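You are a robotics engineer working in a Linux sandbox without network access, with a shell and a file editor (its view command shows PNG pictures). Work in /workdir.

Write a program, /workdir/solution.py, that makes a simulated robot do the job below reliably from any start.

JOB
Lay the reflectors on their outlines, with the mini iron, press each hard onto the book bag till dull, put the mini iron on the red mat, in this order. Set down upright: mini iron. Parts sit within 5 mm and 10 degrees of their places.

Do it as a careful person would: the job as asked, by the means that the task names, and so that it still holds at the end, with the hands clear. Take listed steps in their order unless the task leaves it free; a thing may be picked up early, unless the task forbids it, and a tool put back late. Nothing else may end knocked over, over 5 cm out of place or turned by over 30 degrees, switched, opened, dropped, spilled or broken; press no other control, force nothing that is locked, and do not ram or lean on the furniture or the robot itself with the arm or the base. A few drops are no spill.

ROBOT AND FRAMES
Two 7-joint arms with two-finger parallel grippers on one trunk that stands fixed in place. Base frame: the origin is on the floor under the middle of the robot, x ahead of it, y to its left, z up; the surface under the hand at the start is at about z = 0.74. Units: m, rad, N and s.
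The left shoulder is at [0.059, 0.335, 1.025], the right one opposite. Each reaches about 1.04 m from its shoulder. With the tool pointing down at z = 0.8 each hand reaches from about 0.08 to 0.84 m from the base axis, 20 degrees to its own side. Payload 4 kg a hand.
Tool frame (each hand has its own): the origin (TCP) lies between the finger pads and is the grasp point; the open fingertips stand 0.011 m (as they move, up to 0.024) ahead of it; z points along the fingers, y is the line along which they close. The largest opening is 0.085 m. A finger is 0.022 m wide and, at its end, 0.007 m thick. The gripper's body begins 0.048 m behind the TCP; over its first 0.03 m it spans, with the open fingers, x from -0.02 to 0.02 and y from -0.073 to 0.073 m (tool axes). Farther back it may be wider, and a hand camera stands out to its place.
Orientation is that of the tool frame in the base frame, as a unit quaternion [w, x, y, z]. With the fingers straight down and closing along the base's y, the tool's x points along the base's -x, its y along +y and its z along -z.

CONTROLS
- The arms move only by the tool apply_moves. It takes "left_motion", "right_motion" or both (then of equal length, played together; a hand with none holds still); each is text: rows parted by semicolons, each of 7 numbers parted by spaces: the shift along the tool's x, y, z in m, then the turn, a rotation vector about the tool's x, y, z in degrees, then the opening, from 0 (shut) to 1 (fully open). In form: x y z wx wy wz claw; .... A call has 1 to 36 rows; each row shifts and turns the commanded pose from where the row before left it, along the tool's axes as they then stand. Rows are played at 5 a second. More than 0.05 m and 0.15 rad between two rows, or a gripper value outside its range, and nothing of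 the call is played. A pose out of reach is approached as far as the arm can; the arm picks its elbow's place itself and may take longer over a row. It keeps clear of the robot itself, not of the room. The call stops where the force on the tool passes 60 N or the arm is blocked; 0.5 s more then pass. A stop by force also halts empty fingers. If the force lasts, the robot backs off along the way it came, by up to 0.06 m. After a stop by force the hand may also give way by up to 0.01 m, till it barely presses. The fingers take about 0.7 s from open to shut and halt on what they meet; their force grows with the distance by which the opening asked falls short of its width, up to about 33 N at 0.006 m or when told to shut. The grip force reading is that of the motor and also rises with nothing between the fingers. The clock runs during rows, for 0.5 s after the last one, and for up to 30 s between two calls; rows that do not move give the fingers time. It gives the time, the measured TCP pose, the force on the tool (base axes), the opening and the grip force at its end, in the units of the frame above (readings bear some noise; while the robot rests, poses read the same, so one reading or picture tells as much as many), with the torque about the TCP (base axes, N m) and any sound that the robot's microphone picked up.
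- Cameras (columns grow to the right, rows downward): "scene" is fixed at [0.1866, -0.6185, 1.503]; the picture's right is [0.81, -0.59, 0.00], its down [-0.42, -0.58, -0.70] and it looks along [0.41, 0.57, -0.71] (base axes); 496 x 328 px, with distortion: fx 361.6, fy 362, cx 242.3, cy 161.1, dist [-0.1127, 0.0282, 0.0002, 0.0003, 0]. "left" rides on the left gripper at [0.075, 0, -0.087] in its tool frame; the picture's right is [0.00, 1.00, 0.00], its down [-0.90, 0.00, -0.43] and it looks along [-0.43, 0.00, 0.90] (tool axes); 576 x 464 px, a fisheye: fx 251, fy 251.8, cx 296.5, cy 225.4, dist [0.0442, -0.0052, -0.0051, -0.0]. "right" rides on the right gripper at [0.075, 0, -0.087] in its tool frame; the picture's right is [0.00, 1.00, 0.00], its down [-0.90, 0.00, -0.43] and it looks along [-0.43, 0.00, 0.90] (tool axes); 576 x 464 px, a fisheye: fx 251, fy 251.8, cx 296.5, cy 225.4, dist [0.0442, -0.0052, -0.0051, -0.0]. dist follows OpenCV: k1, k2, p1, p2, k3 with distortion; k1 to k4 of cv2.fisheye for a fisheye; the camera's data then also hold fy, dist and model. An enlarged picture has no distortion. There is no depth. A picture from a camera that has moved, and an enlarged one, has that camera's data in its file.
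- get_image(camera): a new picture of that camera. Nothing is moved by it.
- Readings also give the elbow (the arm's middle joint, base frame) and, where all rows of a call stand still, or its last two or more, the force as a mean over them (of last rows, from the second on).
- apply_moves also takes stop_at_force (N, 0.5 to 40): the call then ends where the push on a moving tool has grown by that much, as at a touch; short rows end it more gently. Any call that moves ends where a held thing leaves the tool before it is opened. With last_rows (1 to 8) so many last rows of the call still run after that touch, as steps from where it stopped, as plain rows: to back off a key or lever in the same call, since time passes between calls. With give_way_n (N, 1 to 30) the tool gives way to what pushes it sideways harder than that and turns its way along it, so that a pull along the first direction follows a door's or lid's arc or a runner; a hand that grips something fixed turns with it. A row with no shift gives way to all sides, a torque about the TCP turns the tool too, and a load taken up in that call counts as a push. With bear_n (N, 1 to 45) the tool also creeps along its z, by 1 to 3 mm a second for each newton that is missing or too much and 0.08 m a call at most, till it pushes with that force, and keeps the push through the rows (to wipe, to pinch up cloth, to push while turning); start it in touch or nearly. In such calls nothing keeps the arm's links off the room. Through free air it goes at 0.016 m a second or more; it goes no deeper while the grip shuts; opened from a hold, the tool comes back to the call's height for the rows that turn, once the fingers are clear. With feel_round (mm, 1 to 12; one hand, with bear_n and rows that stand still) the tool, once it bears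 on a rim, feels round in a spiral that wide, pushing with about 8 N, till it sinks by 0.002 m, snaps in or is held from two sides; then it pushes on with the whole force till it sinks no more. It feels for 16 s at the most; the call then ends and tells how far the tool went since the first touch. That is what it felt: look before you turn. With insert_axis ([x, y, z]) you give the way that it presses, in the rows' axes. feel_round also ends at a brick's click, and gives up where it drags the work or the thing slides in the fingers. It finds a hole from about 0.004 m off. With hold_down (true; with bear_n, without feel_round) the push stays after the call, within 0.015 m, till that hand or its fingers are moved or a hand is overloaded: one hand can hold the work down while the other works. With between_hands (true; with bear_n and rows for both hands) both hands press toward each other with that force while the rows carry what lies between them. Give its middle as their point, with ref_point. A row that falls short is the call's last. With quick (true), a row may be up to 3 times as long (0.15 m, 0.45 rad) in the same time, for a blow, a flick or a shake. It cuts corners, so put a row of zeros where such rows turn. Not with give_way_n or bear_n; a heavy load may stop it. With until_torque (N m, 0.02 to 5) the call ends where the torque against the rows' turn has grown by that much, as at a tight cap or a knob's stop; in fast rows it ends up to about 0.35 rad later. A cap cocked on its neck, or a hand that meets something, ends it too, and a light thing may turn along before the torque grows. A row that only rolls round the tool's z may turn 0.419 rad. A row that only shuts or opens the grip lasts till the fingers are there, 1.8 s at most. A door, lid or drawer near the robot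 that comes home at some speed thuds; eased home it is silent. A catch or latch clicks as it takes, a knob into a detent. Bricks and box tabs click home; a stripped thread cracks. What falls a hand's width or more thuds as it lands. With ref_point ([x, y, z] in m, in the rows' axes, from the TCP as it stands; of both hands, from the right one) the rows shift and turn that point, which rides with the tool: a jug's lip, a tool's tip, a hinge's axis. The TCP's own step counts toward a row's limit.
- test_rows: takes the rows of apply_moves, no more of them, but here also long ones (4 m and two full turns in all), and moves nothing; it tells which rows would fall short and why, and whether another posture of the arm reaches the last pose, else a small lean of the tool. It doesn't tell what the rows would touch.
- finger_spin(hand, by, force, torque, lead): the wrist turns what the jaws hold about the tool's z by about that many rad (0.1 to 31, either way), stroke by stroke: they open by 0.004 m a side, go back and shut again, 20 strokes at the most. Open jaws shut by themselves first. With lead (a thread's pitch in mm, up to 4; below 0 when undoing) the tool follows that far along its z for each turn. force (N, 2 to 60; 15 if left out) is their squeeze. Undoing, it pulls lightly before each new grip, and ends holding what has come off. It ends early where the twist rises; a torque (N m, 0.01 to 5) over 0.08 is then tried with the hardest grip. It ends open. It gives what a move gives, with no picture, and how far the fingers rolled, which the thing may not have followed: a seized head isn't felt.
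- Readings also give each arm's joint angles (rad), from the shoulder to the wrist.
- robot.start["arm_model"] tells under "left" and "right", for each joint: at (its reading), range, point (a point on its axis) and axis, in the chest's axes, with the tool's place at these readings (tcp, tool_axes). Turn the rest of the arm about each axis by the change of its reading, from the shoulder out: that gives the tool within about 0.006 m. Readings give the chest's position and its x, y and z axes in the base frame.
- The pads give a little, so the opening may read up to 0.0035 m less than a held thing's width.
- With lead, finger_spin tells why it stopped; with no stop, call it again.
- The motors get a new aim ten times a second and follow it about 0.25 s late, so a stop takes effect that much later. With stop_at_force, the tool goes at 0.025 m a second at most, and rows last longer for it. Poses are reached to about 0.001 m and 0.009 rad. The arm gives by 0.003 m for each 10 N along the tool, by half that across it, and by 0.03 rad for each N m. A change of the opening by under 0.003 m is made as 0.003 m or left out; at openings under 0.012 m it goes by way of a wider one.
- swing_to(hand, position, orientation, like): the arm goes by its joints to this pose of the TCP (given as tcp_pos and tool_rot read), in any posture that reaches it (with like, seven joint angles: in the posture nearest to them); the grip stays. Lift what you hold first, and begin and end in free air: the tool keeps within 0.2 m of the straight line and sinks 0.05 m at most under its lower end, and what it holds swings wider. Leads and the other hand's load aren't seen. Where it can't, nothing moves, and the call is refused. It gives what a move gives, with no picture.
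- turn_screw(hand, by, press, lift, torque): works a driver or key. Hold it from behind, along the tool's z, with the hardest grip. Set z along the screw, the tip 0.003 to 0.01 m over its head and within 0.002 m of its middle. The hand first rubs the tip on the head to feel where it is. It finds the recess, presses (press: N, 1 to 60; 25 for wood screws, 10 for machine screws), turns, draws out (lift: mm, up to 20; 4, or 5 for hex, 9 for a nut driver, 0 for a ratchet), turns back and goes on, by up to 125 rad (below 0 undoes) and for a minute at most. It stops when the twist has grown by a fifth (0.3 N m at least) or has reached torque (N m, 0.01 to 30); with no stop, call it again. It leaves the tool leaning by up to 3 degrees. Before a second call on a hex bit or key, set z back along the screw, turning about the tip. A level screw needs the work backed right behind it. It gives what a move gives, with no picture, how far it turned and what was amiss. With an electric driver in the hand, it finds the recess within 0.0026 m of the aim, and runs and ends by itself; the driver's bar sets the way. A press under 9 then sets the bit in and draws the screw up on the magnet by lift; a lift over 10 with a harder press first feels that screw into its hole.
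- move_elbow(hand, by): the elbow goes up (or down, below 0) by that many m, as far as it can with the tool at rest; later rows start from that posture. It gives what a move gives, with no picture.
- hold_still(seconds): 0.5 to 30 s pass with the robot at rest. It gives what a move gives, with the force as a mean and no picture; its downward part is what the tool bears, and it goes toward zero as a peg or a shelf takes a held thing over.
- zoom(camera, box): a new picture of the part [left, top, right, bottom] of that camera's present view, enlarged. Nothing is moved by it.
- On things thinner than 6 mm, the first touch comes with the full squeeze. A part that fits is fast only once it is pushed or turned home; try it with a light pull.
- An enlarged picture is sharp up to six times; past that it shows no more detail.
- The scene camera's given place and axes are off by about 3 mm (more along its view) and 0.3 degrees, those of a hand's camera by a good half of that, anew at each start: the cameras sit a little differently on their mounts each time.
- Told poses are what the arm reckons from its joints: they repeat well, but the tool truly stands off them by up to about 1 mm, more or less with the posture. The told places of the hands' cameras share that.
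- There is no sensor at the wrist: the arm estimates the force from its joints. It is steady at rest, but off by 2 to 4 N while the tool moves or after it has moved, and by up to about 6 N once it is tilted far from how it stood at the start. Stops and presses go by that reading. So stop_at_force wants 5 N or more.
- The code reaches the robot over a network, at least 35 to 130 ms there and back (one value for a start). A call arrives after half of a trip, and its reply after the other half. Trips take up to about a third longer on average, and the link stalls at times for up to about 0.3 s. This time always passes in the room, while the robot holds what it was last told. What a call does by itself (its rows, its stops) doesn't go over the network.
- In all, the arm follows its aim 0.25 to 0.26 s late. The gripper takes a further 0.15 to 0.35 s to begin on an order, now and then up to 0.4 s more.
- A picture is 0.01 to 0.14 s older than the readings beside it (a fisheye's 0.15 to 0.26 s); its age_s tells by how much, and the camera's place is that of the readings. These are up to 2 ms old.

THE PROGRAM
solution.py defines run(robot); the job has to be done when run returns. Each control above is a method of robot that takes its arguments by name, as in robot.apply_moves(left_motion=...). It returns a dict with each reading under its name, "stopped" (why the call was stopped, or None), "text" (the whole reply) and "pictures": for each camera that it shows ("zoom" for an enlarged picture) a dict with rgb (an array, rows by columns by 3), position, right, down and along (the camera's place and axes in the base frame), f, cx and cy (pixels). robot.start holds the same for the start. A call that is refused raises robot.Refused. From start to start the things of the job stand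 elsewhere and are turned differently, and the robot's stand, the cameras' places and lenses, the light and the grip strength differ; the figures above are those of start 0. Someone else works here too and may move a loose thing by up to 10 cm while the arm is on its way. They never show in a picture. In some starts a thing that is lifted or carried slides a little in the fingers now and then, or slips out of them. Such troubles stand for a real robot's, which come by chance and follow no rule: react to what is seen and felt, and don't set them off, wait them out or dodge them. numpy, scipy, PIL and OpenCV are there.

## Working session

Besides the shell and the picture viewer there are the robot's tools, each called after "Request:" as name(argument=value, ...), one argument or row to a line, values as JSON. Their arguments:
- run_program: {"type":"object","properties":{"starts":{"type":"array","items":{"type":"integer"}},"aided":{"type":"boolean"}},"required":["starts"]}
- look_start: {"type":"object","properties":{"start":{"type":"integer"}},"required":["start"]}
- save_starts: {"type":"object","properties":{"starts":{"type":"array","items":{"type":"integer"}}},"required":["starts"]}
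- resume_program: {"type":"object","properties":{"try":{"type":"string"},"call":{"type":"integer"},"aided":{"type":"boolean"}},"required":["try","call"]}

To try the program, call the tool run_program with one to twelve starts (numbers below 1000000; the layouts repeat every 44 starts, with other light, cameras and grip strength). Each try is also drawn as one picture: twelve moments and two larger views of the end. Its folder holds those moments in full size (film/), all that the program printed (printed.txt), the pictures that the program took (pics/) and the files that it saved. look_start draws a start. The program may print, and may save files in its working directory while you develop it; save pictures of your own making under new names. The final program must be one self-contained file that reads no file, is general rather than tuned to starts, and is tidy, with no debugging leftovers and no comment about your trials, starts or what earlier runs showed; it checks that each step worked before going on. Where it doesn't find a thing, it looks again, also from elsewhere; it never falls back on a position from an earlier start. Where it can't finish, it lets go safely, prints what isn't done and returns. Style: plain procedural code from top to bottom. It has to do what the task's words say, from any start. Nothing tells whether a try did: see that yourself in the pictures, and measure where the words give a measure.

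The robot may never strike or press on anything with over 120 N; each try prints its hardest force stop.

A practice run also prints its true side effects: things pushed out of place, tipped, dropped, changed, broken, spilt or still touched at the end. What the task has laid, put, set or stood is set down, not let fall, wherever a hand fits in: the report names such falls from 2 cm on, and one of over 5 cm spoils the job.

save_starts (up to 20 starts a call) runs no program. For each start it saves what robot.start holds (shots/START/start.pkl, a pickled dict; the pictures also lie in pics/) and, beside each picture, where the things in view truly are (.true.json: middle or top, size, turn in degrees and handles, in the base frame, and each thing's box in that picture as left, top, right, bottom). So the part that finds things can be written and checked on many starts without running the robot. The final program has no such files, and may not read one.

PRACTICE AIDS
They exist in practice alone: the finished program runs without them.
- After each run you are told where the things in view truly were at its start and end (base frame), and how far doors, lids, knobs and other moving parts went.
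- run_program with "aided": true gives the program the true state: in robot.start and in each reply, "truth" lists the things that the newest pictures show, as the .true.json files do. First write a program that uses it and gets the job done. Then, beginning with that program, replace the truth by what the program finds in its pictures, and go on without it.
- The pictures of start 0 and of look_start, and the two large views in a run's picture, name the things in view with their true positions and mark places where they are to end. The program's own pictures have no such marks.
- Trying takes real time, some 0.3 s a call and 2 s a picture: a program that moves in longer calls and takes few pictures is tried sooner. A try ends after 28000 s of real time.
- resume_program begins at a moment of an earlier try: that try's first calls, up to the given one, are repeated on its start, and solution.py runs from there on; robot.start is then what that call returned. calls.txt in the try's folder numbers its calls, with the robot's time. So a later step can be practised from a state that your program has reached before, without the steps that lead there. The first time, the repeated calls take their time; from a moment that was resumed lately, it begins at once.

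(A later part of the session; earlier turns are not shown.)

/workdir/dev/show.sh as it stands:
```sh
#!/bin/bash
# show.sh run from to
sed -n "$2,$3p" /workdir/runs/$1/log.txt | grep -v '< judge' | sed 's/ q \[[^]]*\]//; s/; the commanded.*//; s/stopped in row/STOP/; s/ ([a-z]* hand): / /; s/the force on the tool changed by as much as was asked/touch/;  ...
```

```bash
cd /workdir; L=runs/019_start57/log.txt; n=$(grep -n '> put_iron_back' $L | head -1 | cut -d: -f1); dev/show.sh 019_start57 $n $((n+40)) 170; dev/show.sh 019_start59 128 165 190 | grep -v -e 'o 0.08' -e look_down -e follow_bag
```

```text
> put_iron_back []
 # 375 t=737.9 right [0.5734, -0.3224, 0.8528] o 0.0277 F [-1.1, 1.7, -3.8] 
 # 376 zoom pic 73 put_iron_back
 < check_hold None <iron [ 0.5679 -0.3224 0.7928] 359.8 m0.00>[-0.0209 -0.0005 0.0565]([0.59, -0.322, 0.822], 1.0, 2)
 < find_mat < [ 0.5859 -0.3224 0.7479] 179.8 m0.70> [([0.587, -0.32, 0.751], 0.0, 0)]
 # 377 t=739.3 right [0.5735, -0.3237, 0.8537] o 0.0277 F [-1.4, 2.1, -4.7] 
 > let_go [, right, 0.7479]
 # 378 t=741.6 right [0.5737, -0.3233, 0.825] o 0.0277 F [-0.5, 4.3, -4.9] {'stop_at_force': 6} STOP 9 touch
 # 379 t=742.7 right [0.5737, -0.3233, 0.8238] o 0.0277 F [-1.3, 3.6, -4.6] {'stop_at_force': 6} STOP 3 touch
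 # 380 t=744.7 right [0.5736, -0.3238, 0.8238] o 0.0574 F [-1.5, 3.2, 0.7] 
 # 381 t=746.2 right [0.5736, -0.3236, 0.8942] o 0.0574 F [-0.3, 2.7, -0.5] 
 < let_go True 
 > iron_on_mat []
 # 382 t=752.0 left [0.4195, 0.3805, 0.98] o 0.0851 F [1.0, -1.5, -2.5] 
 # 383 t=753.7 right [0.5271, -0.3223, 0.9548] o 0.0851 F [-1.1, 0.8, -0.4] 
 # 384 zoom pic 74 look_down
 < find_iron < [ 0.5705 -0.3258 0.7535] 361.3 m0.00> [([0.591, -0.323, 0.792], 1.0, 0)]
 # 385 t=755.2 right [0.527, -0.3223, 0.9546] o 0.0851 F [-1.1, 0.8, -0.4] 
 # 386 zoom pic 75 look_down
 < find_mat < [ 0.5856 -0.3228 0.7478] 179.9 m1.00> [([0.587, -0.32, 0.751], 0.0, 0)]
 < iron_on_mat True 
< put_iron_back True 
# 387 t=759.5 right [0.4192, -0.3811, 0.979] o 0.0851 F [-0.5, 3.6, 0.4] 
> lay [, <chevron [0.5536 0.3989 0.7397] 238.7 m1.00>, <O chevron [0.615 0.024] open t1 p0 miss 0.0 shine 0.00>, [left, 0, [90, 0.0064, 0.028, 30], 90]]
 > pick_up [, left, <chevron [0.5536 0.3989 0.7397] 238.7 m1.00>, 0, [90, 0.0064, 0.028, 30]]
 # 64 t=130.7 left [0.5419, 0.3983, 0.8795] o 0.0424 F [-2.1, 0.9, -0.1] 
 # 65 t=132.3 left [0.5415, 0.399, 0.7946] o 0.0424 F [-0.1, 0.5, 0.2] 
 # 66 zoom pic 13 pick_up
 < find_again <chevron [0.553 0.3996 0.7413] 238.4 m1.00> <chevron [0.5536 0.3989 0.7397] 238.7 m1.00>([0.554, 0.399, 0.741], -122.0, 0)
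 # 67 t=133.8 left [0.5503, 0.3936, 0.7779] o 0.0424 F [-1.7, 0.8, 0.5] 
 # 68 t=135.2 left [0.55, 0.3949, 0.7721] o 0.0424 F [-1.4, 1.4, 1.5] {'stop_at_force': 6} STOP 4 touch
 # 69 t=138.8 left [0.5492, 0.3907, 0.7732] o 0.0221 F [-5.2, -2.3, 8.7] {'bear_n': 8} 
 < pick_up False 
 > let_go [, left, 0.74]
 # 70 t=141.8 left [0.549, 0.3907, 0.7732] o 0.0395 F [-0.5, 1.4, -0.1] 
 # 71 t=143.0 left [0.5499, 0.394, 0.7998] o 0.04 F [-1.3, 0.3, -0.7] 
 < let_go False 
 > search [, [0.5499 0.394 0.7998]]
 # 72 t=144.6 left [0.5494, 0.3942, 0.8796] o 0.04 F [-1.5, 1.4, -0.5] 
 # 73 t=148.2 left [0.4206, 0.3799, 0.9801] o 0.04 F [-0.2, 1.5, -2.5] 
 < note_spare None [<dot [0.5222 0.3117 0.7606] 90.0 m1.00>, <dot [0.5221 0.2223 0.7602] 90.0 m1.00>, <bar [0.6958 0.2668 0.76 ] 0.0 m1.00>, <bar [0.6959 0.3342 0.7597] -0.0 m1.00>, <bar [0.
 < note_spare None [<chevron [0.5533 0.3992 0.7394] 238.6 m1.00>, <dot [0.5217 0.3116 0.7605] 90.0 m1.00>, <dot [0.5218 0.2225 0.7607] 90.0 m1.00>, <bar [0.6957 0.3343 0.7596] 0.0 m1.00>, <b
 < search None 
< lay None 
> lay [, <chevron [0.5533 0.3992 0.7394] 238.6 m1.00>, <O chevron [0.615 0.024] open t2 p0 miss 0.0 shine 0.00>, [left, 0, [180, -0.0105, 0.056, 0], 180]]
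 > pick_up [, left, <chevron [0.5533 0.3992 0.7394] 238.6 m1.00>, 0, [180, -0.0105, 0.056, 0]]
 # 79 t=168.9 left [0.5535, 0.4004, 0.8798] o 0.0705 F [-2.2, 0.5, -1.1] 
```

```bash
cd /workdir/dev && ls && wc -l vision.py control.py && cat control.py
```

```text
a.png
build.sh
control.py
control_017.py
core.py
dbg.py
debug.py
ds.py
e1.py
ev.py
ev2.py
ev3.py
inj1.py
lib0.py
lib1.py
lib2.py
m_left_0.png
m_left_1.png
m_left_2.png
m_right_0.png
m_right_1.png
m_right_2.png
m_scene_0.png
m_scene_1.png
m_scene_2.png
mont.py
res.pkl
show.sh
summ.py
t1.py
t10.py
t11.py
t12.py
t13.py
t14.py
t2.py
t3.py
t4.py
t5.py
t6.py
t7.py
t8.py
t9.py
vis0.py
vis1.py
vision.py
vision_017.py
  434 vision.py
  676 control.py
 1110 total


# ---------------------------------------------------------------- moving

def axes(heading, lean):
    c, s, _ = unit(lean)
    x, z = c * unit(heading) + s * UP, s * unit(heading) - c * UP
    return np.column_stack([x, np.cross(z, x), z])


def pose(hand):
    w, x, y, z = now[hand + "_tool_rot"]
    return np.array(now[hand + "_tcp_pos"], float), Rotation.from_quat([x, y, z, w]).as_matrix()


def attitude(hand):
    x = pose(hand)[1][:, 0]
    return np.degrees(np.arctan2(x[1], x[0])), np.degrees(np.arcsin(x[2]))


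def bearing(hand, point):
    way = point - SHOULDER[hand]
    return np.degrees(np.arctan2(way[1], way[0]))


def overreach(hand, tcp, heading, lean):
    wrist = tcp - 0.3095 * axes(heading, lean)[:, 2]
    return np.linalg.norm(wrist - SHOULDER[hand]) - 0.72


def reaches(hand, tcp, heading, lean):
    return overreach(hand, tcp, heading, lean) < -0.01 and abs(wrap(heading - bearing(hand, tcp))) < 135


def tcp_for(spot, heading, lean, width):
    """Where the TCP is when the fingertips stand level with a spot and have it between their pads."""
    x, _, z = axes(heading, lean).T
    side = 1 if lean >= 0 else -1
    slope = max(np.tan(np.radians(abs(lean))), 0.01)
    lowest_edge = spot - side * min(0.011, 0.0015 / slope - 0.0015 * slope) * unit(heading)
    length = np.sqrt(0.05715 ** 2 - (width / 2 - 0.0049) ** 2) - 0.03204  # the fingers swing forward as they shut
    return lowest_edge - length * z + side * 0.011 * x


def play(robot, hand, rows, **options):
    """Play rows of shift, turn and opening. True if they ran to their end."""
    for first in range(0, len(rows), 36):
        text = ";".join(" ".join(f"{value:.6f}" for value in (*row[:6], min(row[6] / OPEN, 1)))
                        for row in rows[first:first + 36])
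        now.update(robot.apply_moves(**{hand + "_motion": text}, **options))
        if now["stopped"]:
            return False
    return True


def still(openings):
    return [[0, 0, 0, 0, 0, 0, opening] for opening in openings]


def move(robot, hand, target, heading, lean, step=0.04):
    """Go straight to a pose and come to rest, drawing in where the line leaves the arm's reach."""
    start, frame = pose(hand)
    heading0, lean0 = attitude(hand)
    heading0, heading = (bearing(hand, p) + wrap(h - bearing(hand, p)) for p, h in ((start, heading0), (target, heading)))
    count = int(np.linalg.norm(target - start) / step + np.hypot(heading - heading0, lean - lean0) / 7) + 1
    rows, point = [], start
    for share in np.arange(1, count + 1) / count:
        way = heading0 + share * (heading - heading0), lean0 + share * (lean - lean0)
        aim = start + share * (target - start)
        aim -= max(overreach(hand, aim, *way), 0) * unit(bearing(hand, aim))
        turn = Rotation.from_matrix(frame.T @ axes(*way)).as_rotvec(degrees=True)
        rows.append([*(frame.T @ (aim - point)), *turn, grip[hand]])
        point, frame = aim, axes(*way)
    return play(robot, hand, rows + still([grip[hand]] * 2))


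def shift(robot, hand, by, step=0.015, **options):
    count = int(np.linalg.norm(by) / step) + 1
    return play(robot, hand, [[*(pose(hand)[1].T @ by / count), 0, 0, 0, grip[hand]]] * count, **options)


def touch(robot, hand, height):
    """Go down to a light touch, expected with the TCP at this height. A touch well above that is tried twice."""
    for _ in range(2):
        if shift(robot, hand, (min(height - pose(hand)[0][2], 0) - 0.03) * UP, 0.004, stop_at_force=6):
            return False
        if pose(hand)[0][2] < height + 0.008:
            break
    return True


def bear(robot, hand, force, way, openings):
    """Keep up a push while the fingers go through these openings."""
    grip[hand] = openings[-1]
    axis = pose(hand)[1].T @ way / np.linalg.norm(way)
    return play(robot, hand, still(openings), bear_n=force, insert_axis=axis.tolist())


def hop(robot, hand, target, heading, lean):
    """Take an empty hand to a pose, over everything on the board."""
    start = pose(hand)[0]
    if start[2] < CLEAR - 0.01:
        move(robot, hand, at_height(start, CLEAR), *attitude(hand))
    if target[2] < CLEAR - 0.01 and not move(robot, hand, at_height(target, CLEAR), heading, lean):
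        return False
    return move(robot, hand, target, heading, lean)


def swing_to_rest(robot, hand):
    x, y, z, w = Rotation.from_matrix(axes(INWARD[hand], 0)).as_quat().tolist()
    try:
        now.update(robot.swing_to(hand=hand, position=REST[hand].tolist(), orientation=[w, x, y, z], like=POSTURE))
    except robot.Refused:
        hop(robot, hand, REST[hand], INWARD[hand], 0)


def rest(robot, hand):
    if np.linalg.norm(pose(hand)[0] - REST[hand]) > 0.03 and not hop(robot, hand, REST[hand], INWARD[hand], 0):
        swing_to_rest(robot, hand)


def travel(robot, hand, target, heading, lean, opening=OPEN):
    """Clear the way and bring an empty hand to a pose; if the arm gets stuck, once more from its place of rest."""
    if OTHER[hand] not in held:
        rest(robot, OTHER[hand])
    grip[hand] = opening
    if hop(robot, hand, target, heading, lean):
        return True
    rest(robot, hand)
    swing_to_rest(robot, hand)
    return hop(robot, hand, target, heading, lean)


# ---------------------------------------------------------------- holding

def hold(hand, thing):
    """Note how a thing sits in a hand."""
    tcp, frame = pose(hand)
    held[hand].update(kind=thing["kind"], offset=frame.T @ (thing["at"] - tcp), turn=thing["angle"] - attitude(hand)[0])


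def in_hand(hand):
    tcp, frame = pose(hand)
    return {"kind": held[hand]["kind"], "at": tcp + frame @ held[hand]["offset"],
            "angle": attitude(hand)[0] + held[hand]["turn"]}


def holding(hand):
    return hand in held and -0.0045 < now[hand + "_opening"] - held[hand]["width"] < 0.003


def check_hold(picture, hand):
    """Note where the held thing has slid to in the fingers, if the picture shows it."""
    last, fits = in_hand(hand), []
    top, sinks = (BODY, (0, 0.015, 0.03)) if last["kind"] == "iron" else (0, (0, 0.006))
    for sunk in sinks:
        view = top_view(picture, last["at"] + (top - sunk) * UP, 0.1, 0.0004)
        for slid in (0, -0.007, 0.007):
            at = last["at"] + slid * unit(attitude(hand)[0])
            found = fit(view, without_lines(view), rim(last["kind"]), at, last["angle"], 0.006, 3)
            fits.append((found["match"] - 20 * sunk - 8 * abs(slid), found))
    found = max(fits, key=lambda pair: pair[0])[1]
    if found["match"] > 0.45:
        hold(hand, dict(last, at=found["at"] - top * UP, angle=last["angle"] if last["kind"] == "dot" else found["angle"]))


def landing(hand, level):
    """The TCP's height once the hand has come down with its load on a surface."""
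    return level + held[hand]["height"]


def carry(robot, hand, point, heading, clearance):
    """Bring the held thing over a point. True if it arrives there in the hand."""
    lean = held[hand]["lean"]
    tcp = at_height(point - axes(heading, lean) @ held[hand]["offset"], landing(hand, point[2]) + clearance)
    rise = tcp[2] - pose(hand)[0][2]
    if not holding(hand) or rise > 0.005 and not shift(robot, hand, rise * UP):
        return False
    return move(robot, hand, tcp, heading, lean, 0.025) and holding(hand)


def let_go(robot, hand, level=TABLE):
    """Set down what the hand holds, open it and lift it clear. False if the thing was gone before."""
    set_down = holding(hand) and touch(robot, hand, landing(hand, level)) and holding(hand)
    thing = held.pop(hand)
    gap, lift = (0.03, 0.07) if thing["kind"] == "iron" else (0.012, 0.03)
    grip[hand] = thing["width"] + gap
    play(robot, hand, still([thing["width"] + 0.003] * 3 + [grip[hand]] * 2))
    shift(robot, hand, lift * UP)
    return set_down


# ---------------------------------------------------------------- looking round

def learn_cameras(pictures):
    for name, picture in pictures.items():
        cameras[name] = dict(picture, gains=grey_gains(picture["rgb"]))
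    for hand in REST:
        tcp, frame = pose(hand)
        cameras[hand].update({axis: frame.T @ pictures[hand][axis] for axis in ("right", "down", "along")},
                             position=frame.T @ (pictures[hand]["position"] - tcp))


def look(robot, hand, centre, radius):
    """An enlarged picture round a point, from a hand's camera."""
    tcp, frame = pose(hand)
    camera, point = cameras[hand], frame.T @ (centre - tcp)
    half = np.clip(camera["f"] * np.arctan(radius / np.linalg.norm(point - camera["position"])), 60, 170)
    middle = np.clip(project(camera, point), half, np.array(camera["rgb"].shape[1::-1]) - half)
    picture = robot.zoom(camera=hand, box=[int(v) for v in (*(middle - half), *(middle + half))])["pictures"]["zoom"]
    return dict(picture, rgb=picture["rgb"] * camera["gains"])


def look_down(robot, spot):
    """A picture from 0.3 m over a spot, by the free hand that gets there most easily."""
    choices = []
    for hand in (hand for hand in REST if hand not in held):
        for lean in range(5, 36, 5):
            tcp = spot - axes(0, lean) @ [0.041, 0, 0.211]
            strain = lean + 1000 * max(overreach(hand, tcp, 0, lean), 0) + 40 * abs(spot[1] - SHOULDER[hand][1])
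            choices.append((strain + 60 * apart(pose(hand)[0], tcp), hand, lean, tcp))
    _, hand, lean, tcp = min(choices, key=lambda choice: choice[0])
    travel(robot, hand, tcp, 0, lean)
    return look(robot, hand, spot, 0.19)


def in_view(spot):
    """True if a hand can look down on this spot."""
    return 0.3 < spot[0] < 0.85 and abs(spot[1]) < 0.7


def spots_round(hint):
    """The hint, then places to look at all over the table, those beside it first."""
    grid = [hint + [x, y, 0] for x in (0, -0.25, 0.15) for y in (0.3, -0.3, 0, 0.6, -0.6) if x or y]
    grid.sort(key=lambda spot: round(abs(spot[1] - hint[1]) + 3 * abs(spot[0] - hint[0]), 3))
    return [hint, *filter(in_view, grid)]


def glimpse(robot, colour, z):
    """Where the scene camera sees a patch of a colour; if it sees none, the table straight ahead."""
    picture = robot.get_image(camera="scene")["pictures"]["scene"]
    picture = dict(picture, rgb=picture["rgb"] * cameras["scene"]["gains"])
    ahead = np.array([0.6, 0.0, z])
    patch = blob(top_view(picture, ahead, 0.6, 0.004), colour, 0.004)
    return patch["at"] if patch and abs(patch["at"][0] - ahead[0]) < 0.2 else ahead


def seek(robot, finder, colour, hint):
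    """Look round until the finder has found its thing from right above it. A patch of its colour leads the way."""
    for spot in spots_round(hint):
        for _ in range(3):
            picture = look_down(robot, spot)
            found = finder(picture, spot)
            if found and apart(found["at"], spot) <= 0.035:
                return found
            lead = found or blob(top_view(picture, spot, 0.25, 0.002), colour, 0.001)
            if not lead or not in_view(lead["at"]) or apart(lead["at"], spot) < 0.02:
                break
            spot = at_height(lead["at"], spot[2])
    return None


def note_spare(picture, spot):
    seen = [dict(part, clutter=clutter(picture, part)) for part in find_reflectors(picture, KINDS, spot, 0.19)]
    spare[:] = seen + [part for part in spare if abs(part["at"] - spot)[:2].max() > 0.14
                       and all(apart(part["at"], other["at"]) > 0.02 for other in seen)]


def read_bag(picture, spot):
    """Follow the bag and, if the picture is taken from right above it, judge every outline."""
    if not follow_bag(picture, bag_view(picture, spot, 0.19)):
        return None
    if apart(bag["at"], spot) <= 0.035:
        for outline in bag["outlines"]:
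            judge(picture, outline)
        note_spare(picture, spot)
    return bag


def outlines_that_are(state):
    return [outline for outline in bag["outlines"] if outline["state"] == state]


def to_fill():
    return [outline for outline in outlines_that_are("open") if outline["tries"] < MOST_TRIES]


def search(robot, hint=None):
    """Check the bag, then look round until a loose reflector is known for every open outline."""
    seek(robot, read_bag, "blue", bag["at"])
    spots = spots_round(bag["at"])[1:]
    if hint is not None and abs(hint - bag["at"])[:2].max() > 0.14:
        spots.insert(0, at_height(hint, bag["at"][2]))
    for spot in spots:
        if any(sum(o["kind"] == kind for o in to_fill()) > sum(p["kind"] == kind for p in spare) for kind in KINDS):
            note_spare(look_down(robot, spot), spot)


def find_bag(robot):
    """Learn the bag's outlines; again from elsewhere if there are more reflectors than outlines."""
    hint = glimpse(robot, "blue", TABLE + 0.025)
    for side in (0, 120, 240):
        if not seek(robot, learn_bag, "blue", hint):
            break
        search(robot)
        if len(spare) <= len(bag["outlines"]):
            break
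        hint = bag["at"] + 0.025 * unit(side)
    return bool(bag)


# ---------------------------------------------------------------- laying the reflectors

def pinch_at(thing, pinch):
    """The middle and the heading of a pinch on a reflector."""
    return thing["at"] + pinch[1] * unit(thing["angle"]), thing["angle"] + pinch[0]


def grip_pose(thing, pinch, lean):
    middle, heading = pinch_at(thing, pinch)
    return tcp_for(middle, heading, lean, pinch[2]), heading


def other_reflectors(part=None):
    filled = [place_of(outline) for outline in bag["outlines"] if outline["state"] != "open"]
    return filled + [other for other in spare if other is not part]


def under_fingers(thing, pinch, points):
    """How many of these points lie where the fingers come down and shut."""
    middle, heading = pinch_at(thing, pinch)
    x, y = abs(turned(points - middle[:2], -heading)).T
    return ((x < 0.008) & (y > pinch[2] / 2) & (y < min(pinch[2] + 0.014, OPEN) / 2 + 0.007)).sum()


def grip_cost(hand, thing, pinch, lean, others):
    tcp, heading = grip_pose(thing, pinch, lean)
    if not reaches(hand, tcp, heading, lean):
        return np.inf
    return 100 * (under_fingers(thing, pinch, others) > 0) + abs(wrap(heading - bearing(hand, tcp))) / 30


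def failed_like(hand, middle, heading):
    """How often a grip along this line has failed here; with this very hand and heading it counts twice."""
    return sum((abs(wrap(way - heading, 180)) < 20) + (abs(wrap(way - heading)) < 20 and other == hand) * 1
               for other, at, way in failures if apart(at, middle) < 0.012)
< truncated lines 398-401 >
...ng to the outline. None if nothing reaches."""
    others = np.vstack([rim_points(other, 0.002) for other in other_reflectors(part)] + [np.zeros(2)])
    place, plans = place_of(outline), []
    for hand, pinch in product(REST, PINCHES[part["kind"]]):
        risk = pinch[3] + 2 * max(under_fingers(part, pinch, part["clutter"]) - 10, 0)
        risk += 40 * failed_like(hand, *pinch_at(part, pinch)) + 5 * apart(pose(hand)[0], part["at"])
        for lean in range(-20, 41, 5):
            cost = risk + abs(lean) + grip_cost(hand, part, pinch, lean, others)
            for spin in range(0, 360, max(PERIOD[part["kind"]], 30)) if cost < np.inf else ():
                end = grip_cost(hand, dict(place, angle=place["angle"] + spin), pinch, lean, others)
                plans.append((cost + end + abs(wrap(spin)) / 40, hand, lean, pinch, pinch[0] + spin))
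    best = min(plans, default=[np.inf])
    return best[1:] if best[0] < np.inf else None


def next_job():
    """A reflector, its outline and a grip: first those astray among the outlines, else by kind, far outlines first."""
    def order(pair):
        part, outline = pair
        way = apart(part["at"], place_of(outline)["at"])
        if among_outlines(part["at"], 0.07):
            return -1, 0, way
        return KINDS.index(part["kind"]), apart(part["at"], bag["at"]), -way

    for part, outline in sorted(((p, o) for p in spare for o in to_fill() if p["kind"] == o["kind"]), key=order):
        plan = plan_grip(part, outline)
        if plan:
            return part, outline, plan
    return None


def find_again(picture, part):
    """A reflector close to where it was. One that lies aslant fits badly from near, so its colour has to do."""
    parts = find_reflectors(picture, [part["kind"]], part["at"], 0.07)
    found = min(parts, key=lambda other: np.linalg.norm(other["at"] - part["at"]), default=None)
    if found is None or np.linalg.norm(found["at"] - part["at"]) > 0.025:
        return part if coloured(face_colours(picture, part), "grey").mean() > 0.6 else None
    turn = wrap(found["angle"] - part["angle"], PERIOD[part["kind"]])
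    return dict(found, angle=part["angle"] + turn) if abs(turn) < 20 else None


def pick_up(robot, hand, part, lean, pinch):
    width = pinch[2]
    tcp, heading = grip_pose(part, pinch, lean)
    if not travel(robot, hand, tcp + 0.03 * UP - 0.01 * unit(heading), heading, lean, width + 0.014):
        return False
    found = find_again(look(robot, hand, part["at"], 0.06), part)
    if found is None:
        return False
    tcp, heading = grip_pose(found, pinch, lean)
    if not (move(robot, hand, tcp + 0.012 * UP, heading, lean) and touch(robot, hand, tcp[2])):
        return False
    openings = width + np.array([14, 14, 10, 10, 6, 6, 2, 2, -2, -7, -7]) / 1000
    for first in (0, 8, 9):  # a finger that nudges the reflector can end the call early
        if bear(robot, hand, 8, -UP, openings[first:]):
            break
    held[hand] = {"lean": lean, "width": width, "height": tcp[2] - found["at"][2]}
    hold(hand, found)
    rise = landing(hand, bag["at"][2]) + LOW + 0.004 - pose(hand)[0][2]
    return holding(hand) and shift(robot, hand, rise * UP, 0.005) and holding(hand)


def clear_corner(start, end):
    """Of the two ways between two points that run along and across the bag, the corner of the freer one."""
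    def crowding(corner):
        path = np.vstack([np.linspace(start, corner, 15), np.linspace(corner, end, 15)])
        return sum(max(depth_on(other, path).max() + 0.025, 0) for other in other_reflectors())

    leg = unit(bag["angle"]) * ((end - start) @ unit(bag["angle"]))
    return min((start + leg, end - leg), key=crowding)


def bring(robot, hand, outline, turn):
    """Carry the held reflector low, past the others, and line it up over its outline. Back if the bag has gone."""
    place, first_heading = place_of(outline), attitude(hand)[0]
    start, heading = at_height(in_hand(hand)["at"], place["at"][2]), place["angle"] + turn
    short = place["at"] - 0.025 * unit(heading)
    corner = clear_corner(start, short)
    if not (carry(robot, hand, corner, heading, LOW) and carry(robot, hand, short, heading, LOW)):
        return False
    picture = look(robot, hand, place["at"], 0.13)
    check_hold(picture, hand)
    if not follow_bag(picture, bag_view(picture, place["at"], 0.15, in_hand(hand))) and outline["tries"] == 1:
        carry(robot, hand, corner, heading, LOW)
        carry(robot, hand, start, first_heading, LOW)
        return False
    place = place_of(outline)
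    heading += wrap(place["angle"] - heading - held[hand]["turn"], PERIOD[place["kind"]])
    return carry(robot, hand, place["at"], heading, LOW)


def lay(robot, part, outline, plan):
    hand, lean, pinch, turn = plan
    outline["tries"] += 1
    spare[:] = [other for other in spare if other is not part]
    arrived = pick_up(robot, hand, part, lean, pinch) and bring(robot, hand, outline, turn)
    if hand in held and let_go(robot, hand, bag["at"][2] if arrived else TABLE) and arrived:
        heading = attitude(hand)[0]
        grip[hand] = OPEN
        move(robot, hand, at_height(pose(hand)[0] - 0.045 * unit(heading), CLEAR), heading, lean)
        picture = look(robot, hand, place_of(outline)["at"], 0.1)
        if follow_bag(picture, bag_view(picture, place_of(outline)["at"], 0.15)):
            judge(picture, outline)
    if outline["state"] == "open":
        failures.append((hand, *pinch_at(part, pinch)))
        search(robot, pose(hand)[0])


def lay_reflectors(robot):
    """Fill the open outlines, until a look at the whole bag shows none that can still be filled."""
    while True:
        if not next_job():
            search(robot)
        job = next_job()
        if not job:
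            break
        lay(robot, *job)
    for outline in to_fill():
        outline["tries"] = MOST_TRIES


# ---------------------------------------------------------------- the iron

def iron_tcp(sole, heading, lean):
    """The fingers flank the handle and stand on the iron's body, well behind its slider."""
    return tcp_for(sole + BODY * UP + 0.004 * unit(heading), heading, lean, HANDLE_WIDTH)


def iron_turns(hand, outline, lean, turn):
    """The angles to an outline at which the sole covers its reflector, each with a cost for what else it covers."""
    place, found = place_of(outline), []
    others = np.vstack([face_points(place_of(o))[::5] for o in bag["outlines"] if o is not outline] + [np.zeros(2)])
    for way in range(0, 360, 15):
        angle = place["angle"] + way
        sole = place["at"] - AHEAD * unit(angle)
        covers = depth_in("iron", turned(SHAPES[place["kind"]], -way) + [AHEAD, 0]).min() > 0.003
        if covers and reaches(hand, iron_tcp(sole, angle - turn, lean), angle - turn, lean):
            shared = (depth_on({"kind": "iron", "at": sole, "angle": angle}, others) > -0.003).sum()
            found.append((way, 5 * shared + abs(wrap(angle - turn - bearing(hand, sole)))))
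    return found


def plan_iron():
    """The hand, its lean and its turn on the handle with which it reaches the iron and the most reflectors."""
    hand, plans = "right" if mat["at"][1] < bag["at"][1] else "left", []
    for lean in range(15, 36, 5):
        for turn in (0, 180):
            heading = iron["angle"] - turn
            if reaches(hand, iron_tcp(iron["at"], heading, lean), heading, lean):
                missed = sum(not iron_turns(hand, outline, lean, turn) for outline in outlines_that_are("laid"))
                plans.append((100 * missed + lean + turn / 6, hand, lean, turn))
    return min(plans)[1:] if plans else None


def grip_handle(robot, hand, height):
    """Bring the fingertips down on the body of the standing iron, and shut them on its handle."""
    grip[hand] = 0.042
    play(robot, hand, still([grip[hand]] * 2))
    touch(robot, hand, height)
    grip[hand] = HANDLE_WIDTH - 0.007
    play(robot, hand, still([grip[hand]] * 4))


def grasp_iron(robot):
    found = seek(robot, find_iron, "teal", iron["at"])
    iron.update(found or {})
    plan = found and plan_iron()
    if not plan:
        return
    hand, lean, turn = plan
    heading = iron["angle"] - turn
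    if not travel(robot, hand, iron_tcp(iron["at"], heading, lean) + 0.07 * UP, heading, lean, 0.06):
        return
    found = find_iron(look(robot, hand, iron["at"] + BODY * UP, 0.09), iron["at"])
    if not found or apart(found["at"], iron["at"]) > 0.02 or abs(wrap(found["angle"] - iron["angle"])) > 20:
        return
    heading = found["angle"] - turn
    tcp = iron_tcp(found["at"], heading, lean)
    if move(robot, hand, tcp + 0.06 * UP, heading, lean) and shift(robot, hand, -0.045 * UP, 0.005, stop_at_force=10):
        grip_handle(robot, hand, tcp[2])
        held[hand] = {"lean": lean, "width": HANDLE_WIDTH, "height": tcp[2] - found["at"][2]}
        hold(hand, dict(found, kind="iron", at=at_height(found["at"], pose(hand)[0][2] - held[hand]["height"])))
        shift(robot, hand, CARRY * UP)


def take_iron(robot):
    """The hand that holds the iron, taking it up first if none does. None if that fails."""
    for _ in range(4):
        for hand in [hand for hand in held if not holding(hand)]:
            iron["at"] = at_height(in_hand(hand)["at"], mat["at"][2])
            let_go(robot, hand)
        if held:
            break
        grasp_iron(robot)
    return next((hand for hand in held if holding(hand)), None)


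def over_outline(robot, hand, outline, way):
    place = place_of(outline)
    angle = place["angle"] + way
    return carry(robot, hand, place["at"] - AHEAD * unit(angle), angle - held[hand]["turn"], CARRY)


def press(robot, hand, outline, way):
    """Press one reflector, harder and longer if it has been pressed before. False if the work needs a new look."""
    if not over_outline(robot, hand, outline, way):
        return False
    picture = look(robot, hand, place_of(outline)["at"], 0.17)
    check_hold(picture, hand)
    if not follow_bag(picture, bag_view(picture, bag["at"], 0.19)) and not outline.get("doubted"):
        outline["doubted"] = True
        return False
    height = landing(hand, bag["at"][2] + THICK)
    if not (over_outline(robot, hand, outline, way) and touch(robot, hand, height) and holding(hand)):
        return False
    if pose(hand)[0][2] > height + 0.01:
        grip_handle(robot, hand, height)
    down = -UP - 0.2 * unit(bearing(hand, pose(hand)[0]))  # the arm gives outward under load, which would drag the iron
    for force in (44, 44) if outline["presses"] else (35,):
        bear(robot, hand, force, down, [grip[hand]] * 36)
    outline["presses"] += 1
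    return shift(robot, hand, -0.045 * down) and over_outline(robot, hand, outline, way)


def over_mat(robot, hand):
    easiest = bearing(hand, mat["at"]) + held[hand]["turn"]
    angle = easiest + wrap(mat["angle"] - easiest, 180)
    return carry(robot, hand, mat["at"] - MIDDLE * unit(angle), angle - held[hand]["turn"], CARRY)


def next_press(hand, todo):
    """Which of these outlines the held iron gets to most easily, and at what angle to it. None if it reaches none."""
    last, choices = in_hand(hand), []
    for index, outline in enumerate(todo):
        place = place_of(outline)
        for way, cost in iron_turns(hand, outline, held[hand]["lean"], held[hand]["turn"]):
            cost += 1000 * apart(place["at"], last["at"]) + abs(wrap(place["angle"] + way - last["angle"])) / 2
            choices.append((cost, index, way))
    return min(choices)[1:] if choices else None


def press_reflectors(robot):
    """Press what is laid and look at the result, until all is dull or a reflector has left its outline."""
    for _ in range(10):
        todo = [outline for outline in outlines_that_are("laid") if outline["presses"] < 4]
        hand = take_iron(robot) if todo and not to_fill() else None
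        if hand is None:
            return
        while todo:
            choice = next_press(hand, todo)
            if not choice:
                put_iron_back(robot)
                break
            index, way = choice
            if not press(robot, hand, todo.pop(index), way):
                break
        hand = take_iron(robot)
        if hand:
            over_mat(robot, hand)
        seek(robot, read_bag, "blue", bag["at"])


def iron_on_mat(robot):
    found = seek(robot, find_iron, "teal", mat["at"])
    iron.update(found or {})
    mat.update(find_mat(look_down(robot, mat["at"]), mat["at"], mat["angle"]) or seek(robot, find_mat, "red", mat["at"]) or {})
    miss = apart(iron["at"] + MIDDLE * unit(iron["angle"]), mat["at"])
    return bool(found) and miss < 0.0045 and abs(wrap(iron["angle"] - mat["angle"], 180)) < 7


def put_iron_back(robot):
    if not held and iron_on_mat(robot):
        return True
    for _ in range(4):
        hand = take_iron(robot)
        if hand is None:
            break
        if over_mat(robot, hand):
            picture = look(robot, hand, mat["at"], 0.17)
            check_hold(picture, hand)
            mat.update(find_mat(picture, mat["at"], mat["angle"]) or {})
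            if over_mat(robot, hand) and let_go(robot, hand, mat["at"][2]) and iron_on_mat(robot):
                return True
    return False


# ---------------------------------------------------------------- the job

def do_job(robot):
    """Returns what is left undone."""
    for hand in ("right", "left"):
        swing_to_rest(robot, hand)
    if not find_bag(robot):
        return ["the bag's outlines were not found, so nothing is done"]
    undone = []
    for _ in range(4):
        lay_reflectors(robot)
        if not mat:
            mat.update(seek(robot, find_mat, "red", glimpse(robot, "red", TABLE + 0.014)) or {})
            iron.update(mat)
        if not mat:
            undone = ["the red mat was not found, so the iron was not used"]
            break
        press_reflectors(robot)
        undone = [] if put_iron_back(robot) else ["the iron is not known to stand in the middle of the red mat"]
        if not to_fill():
            break
    undone += [f"a {o['kind']} is not in its outline" for o in outlines_that_are("open")]
    undone += [f"a {o['kind']} is pressed on off its outline" for o in outlines_that_are("dull") if o["bare"]]
    return undone + [f"a {o['kind']} is not pressed dull" for o in outlines_that_are("laid")]


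def run(robot):
    for state in (now, cameras, bag, spare, failures, iron, mat, held):
        state.clear()
    now.update(robot.start)
    grip.update(left=OPEN, right=OPEN)
    learn_cameras(robot.start["pictures"])
    try:
        undone = do_job(robot)
    except robot.Refused as refusal:
        undone = [f"the job was broken off when a call was refused ({refusal})"]
    for hand in list(held):
        let_go(robot, hand)
    for hand in REST:
        rest(robot, hand)
    print("Not done: " + "; ".join(undone) if undone else "All reflectors are pressed on, and the iron is on its mat.")
```

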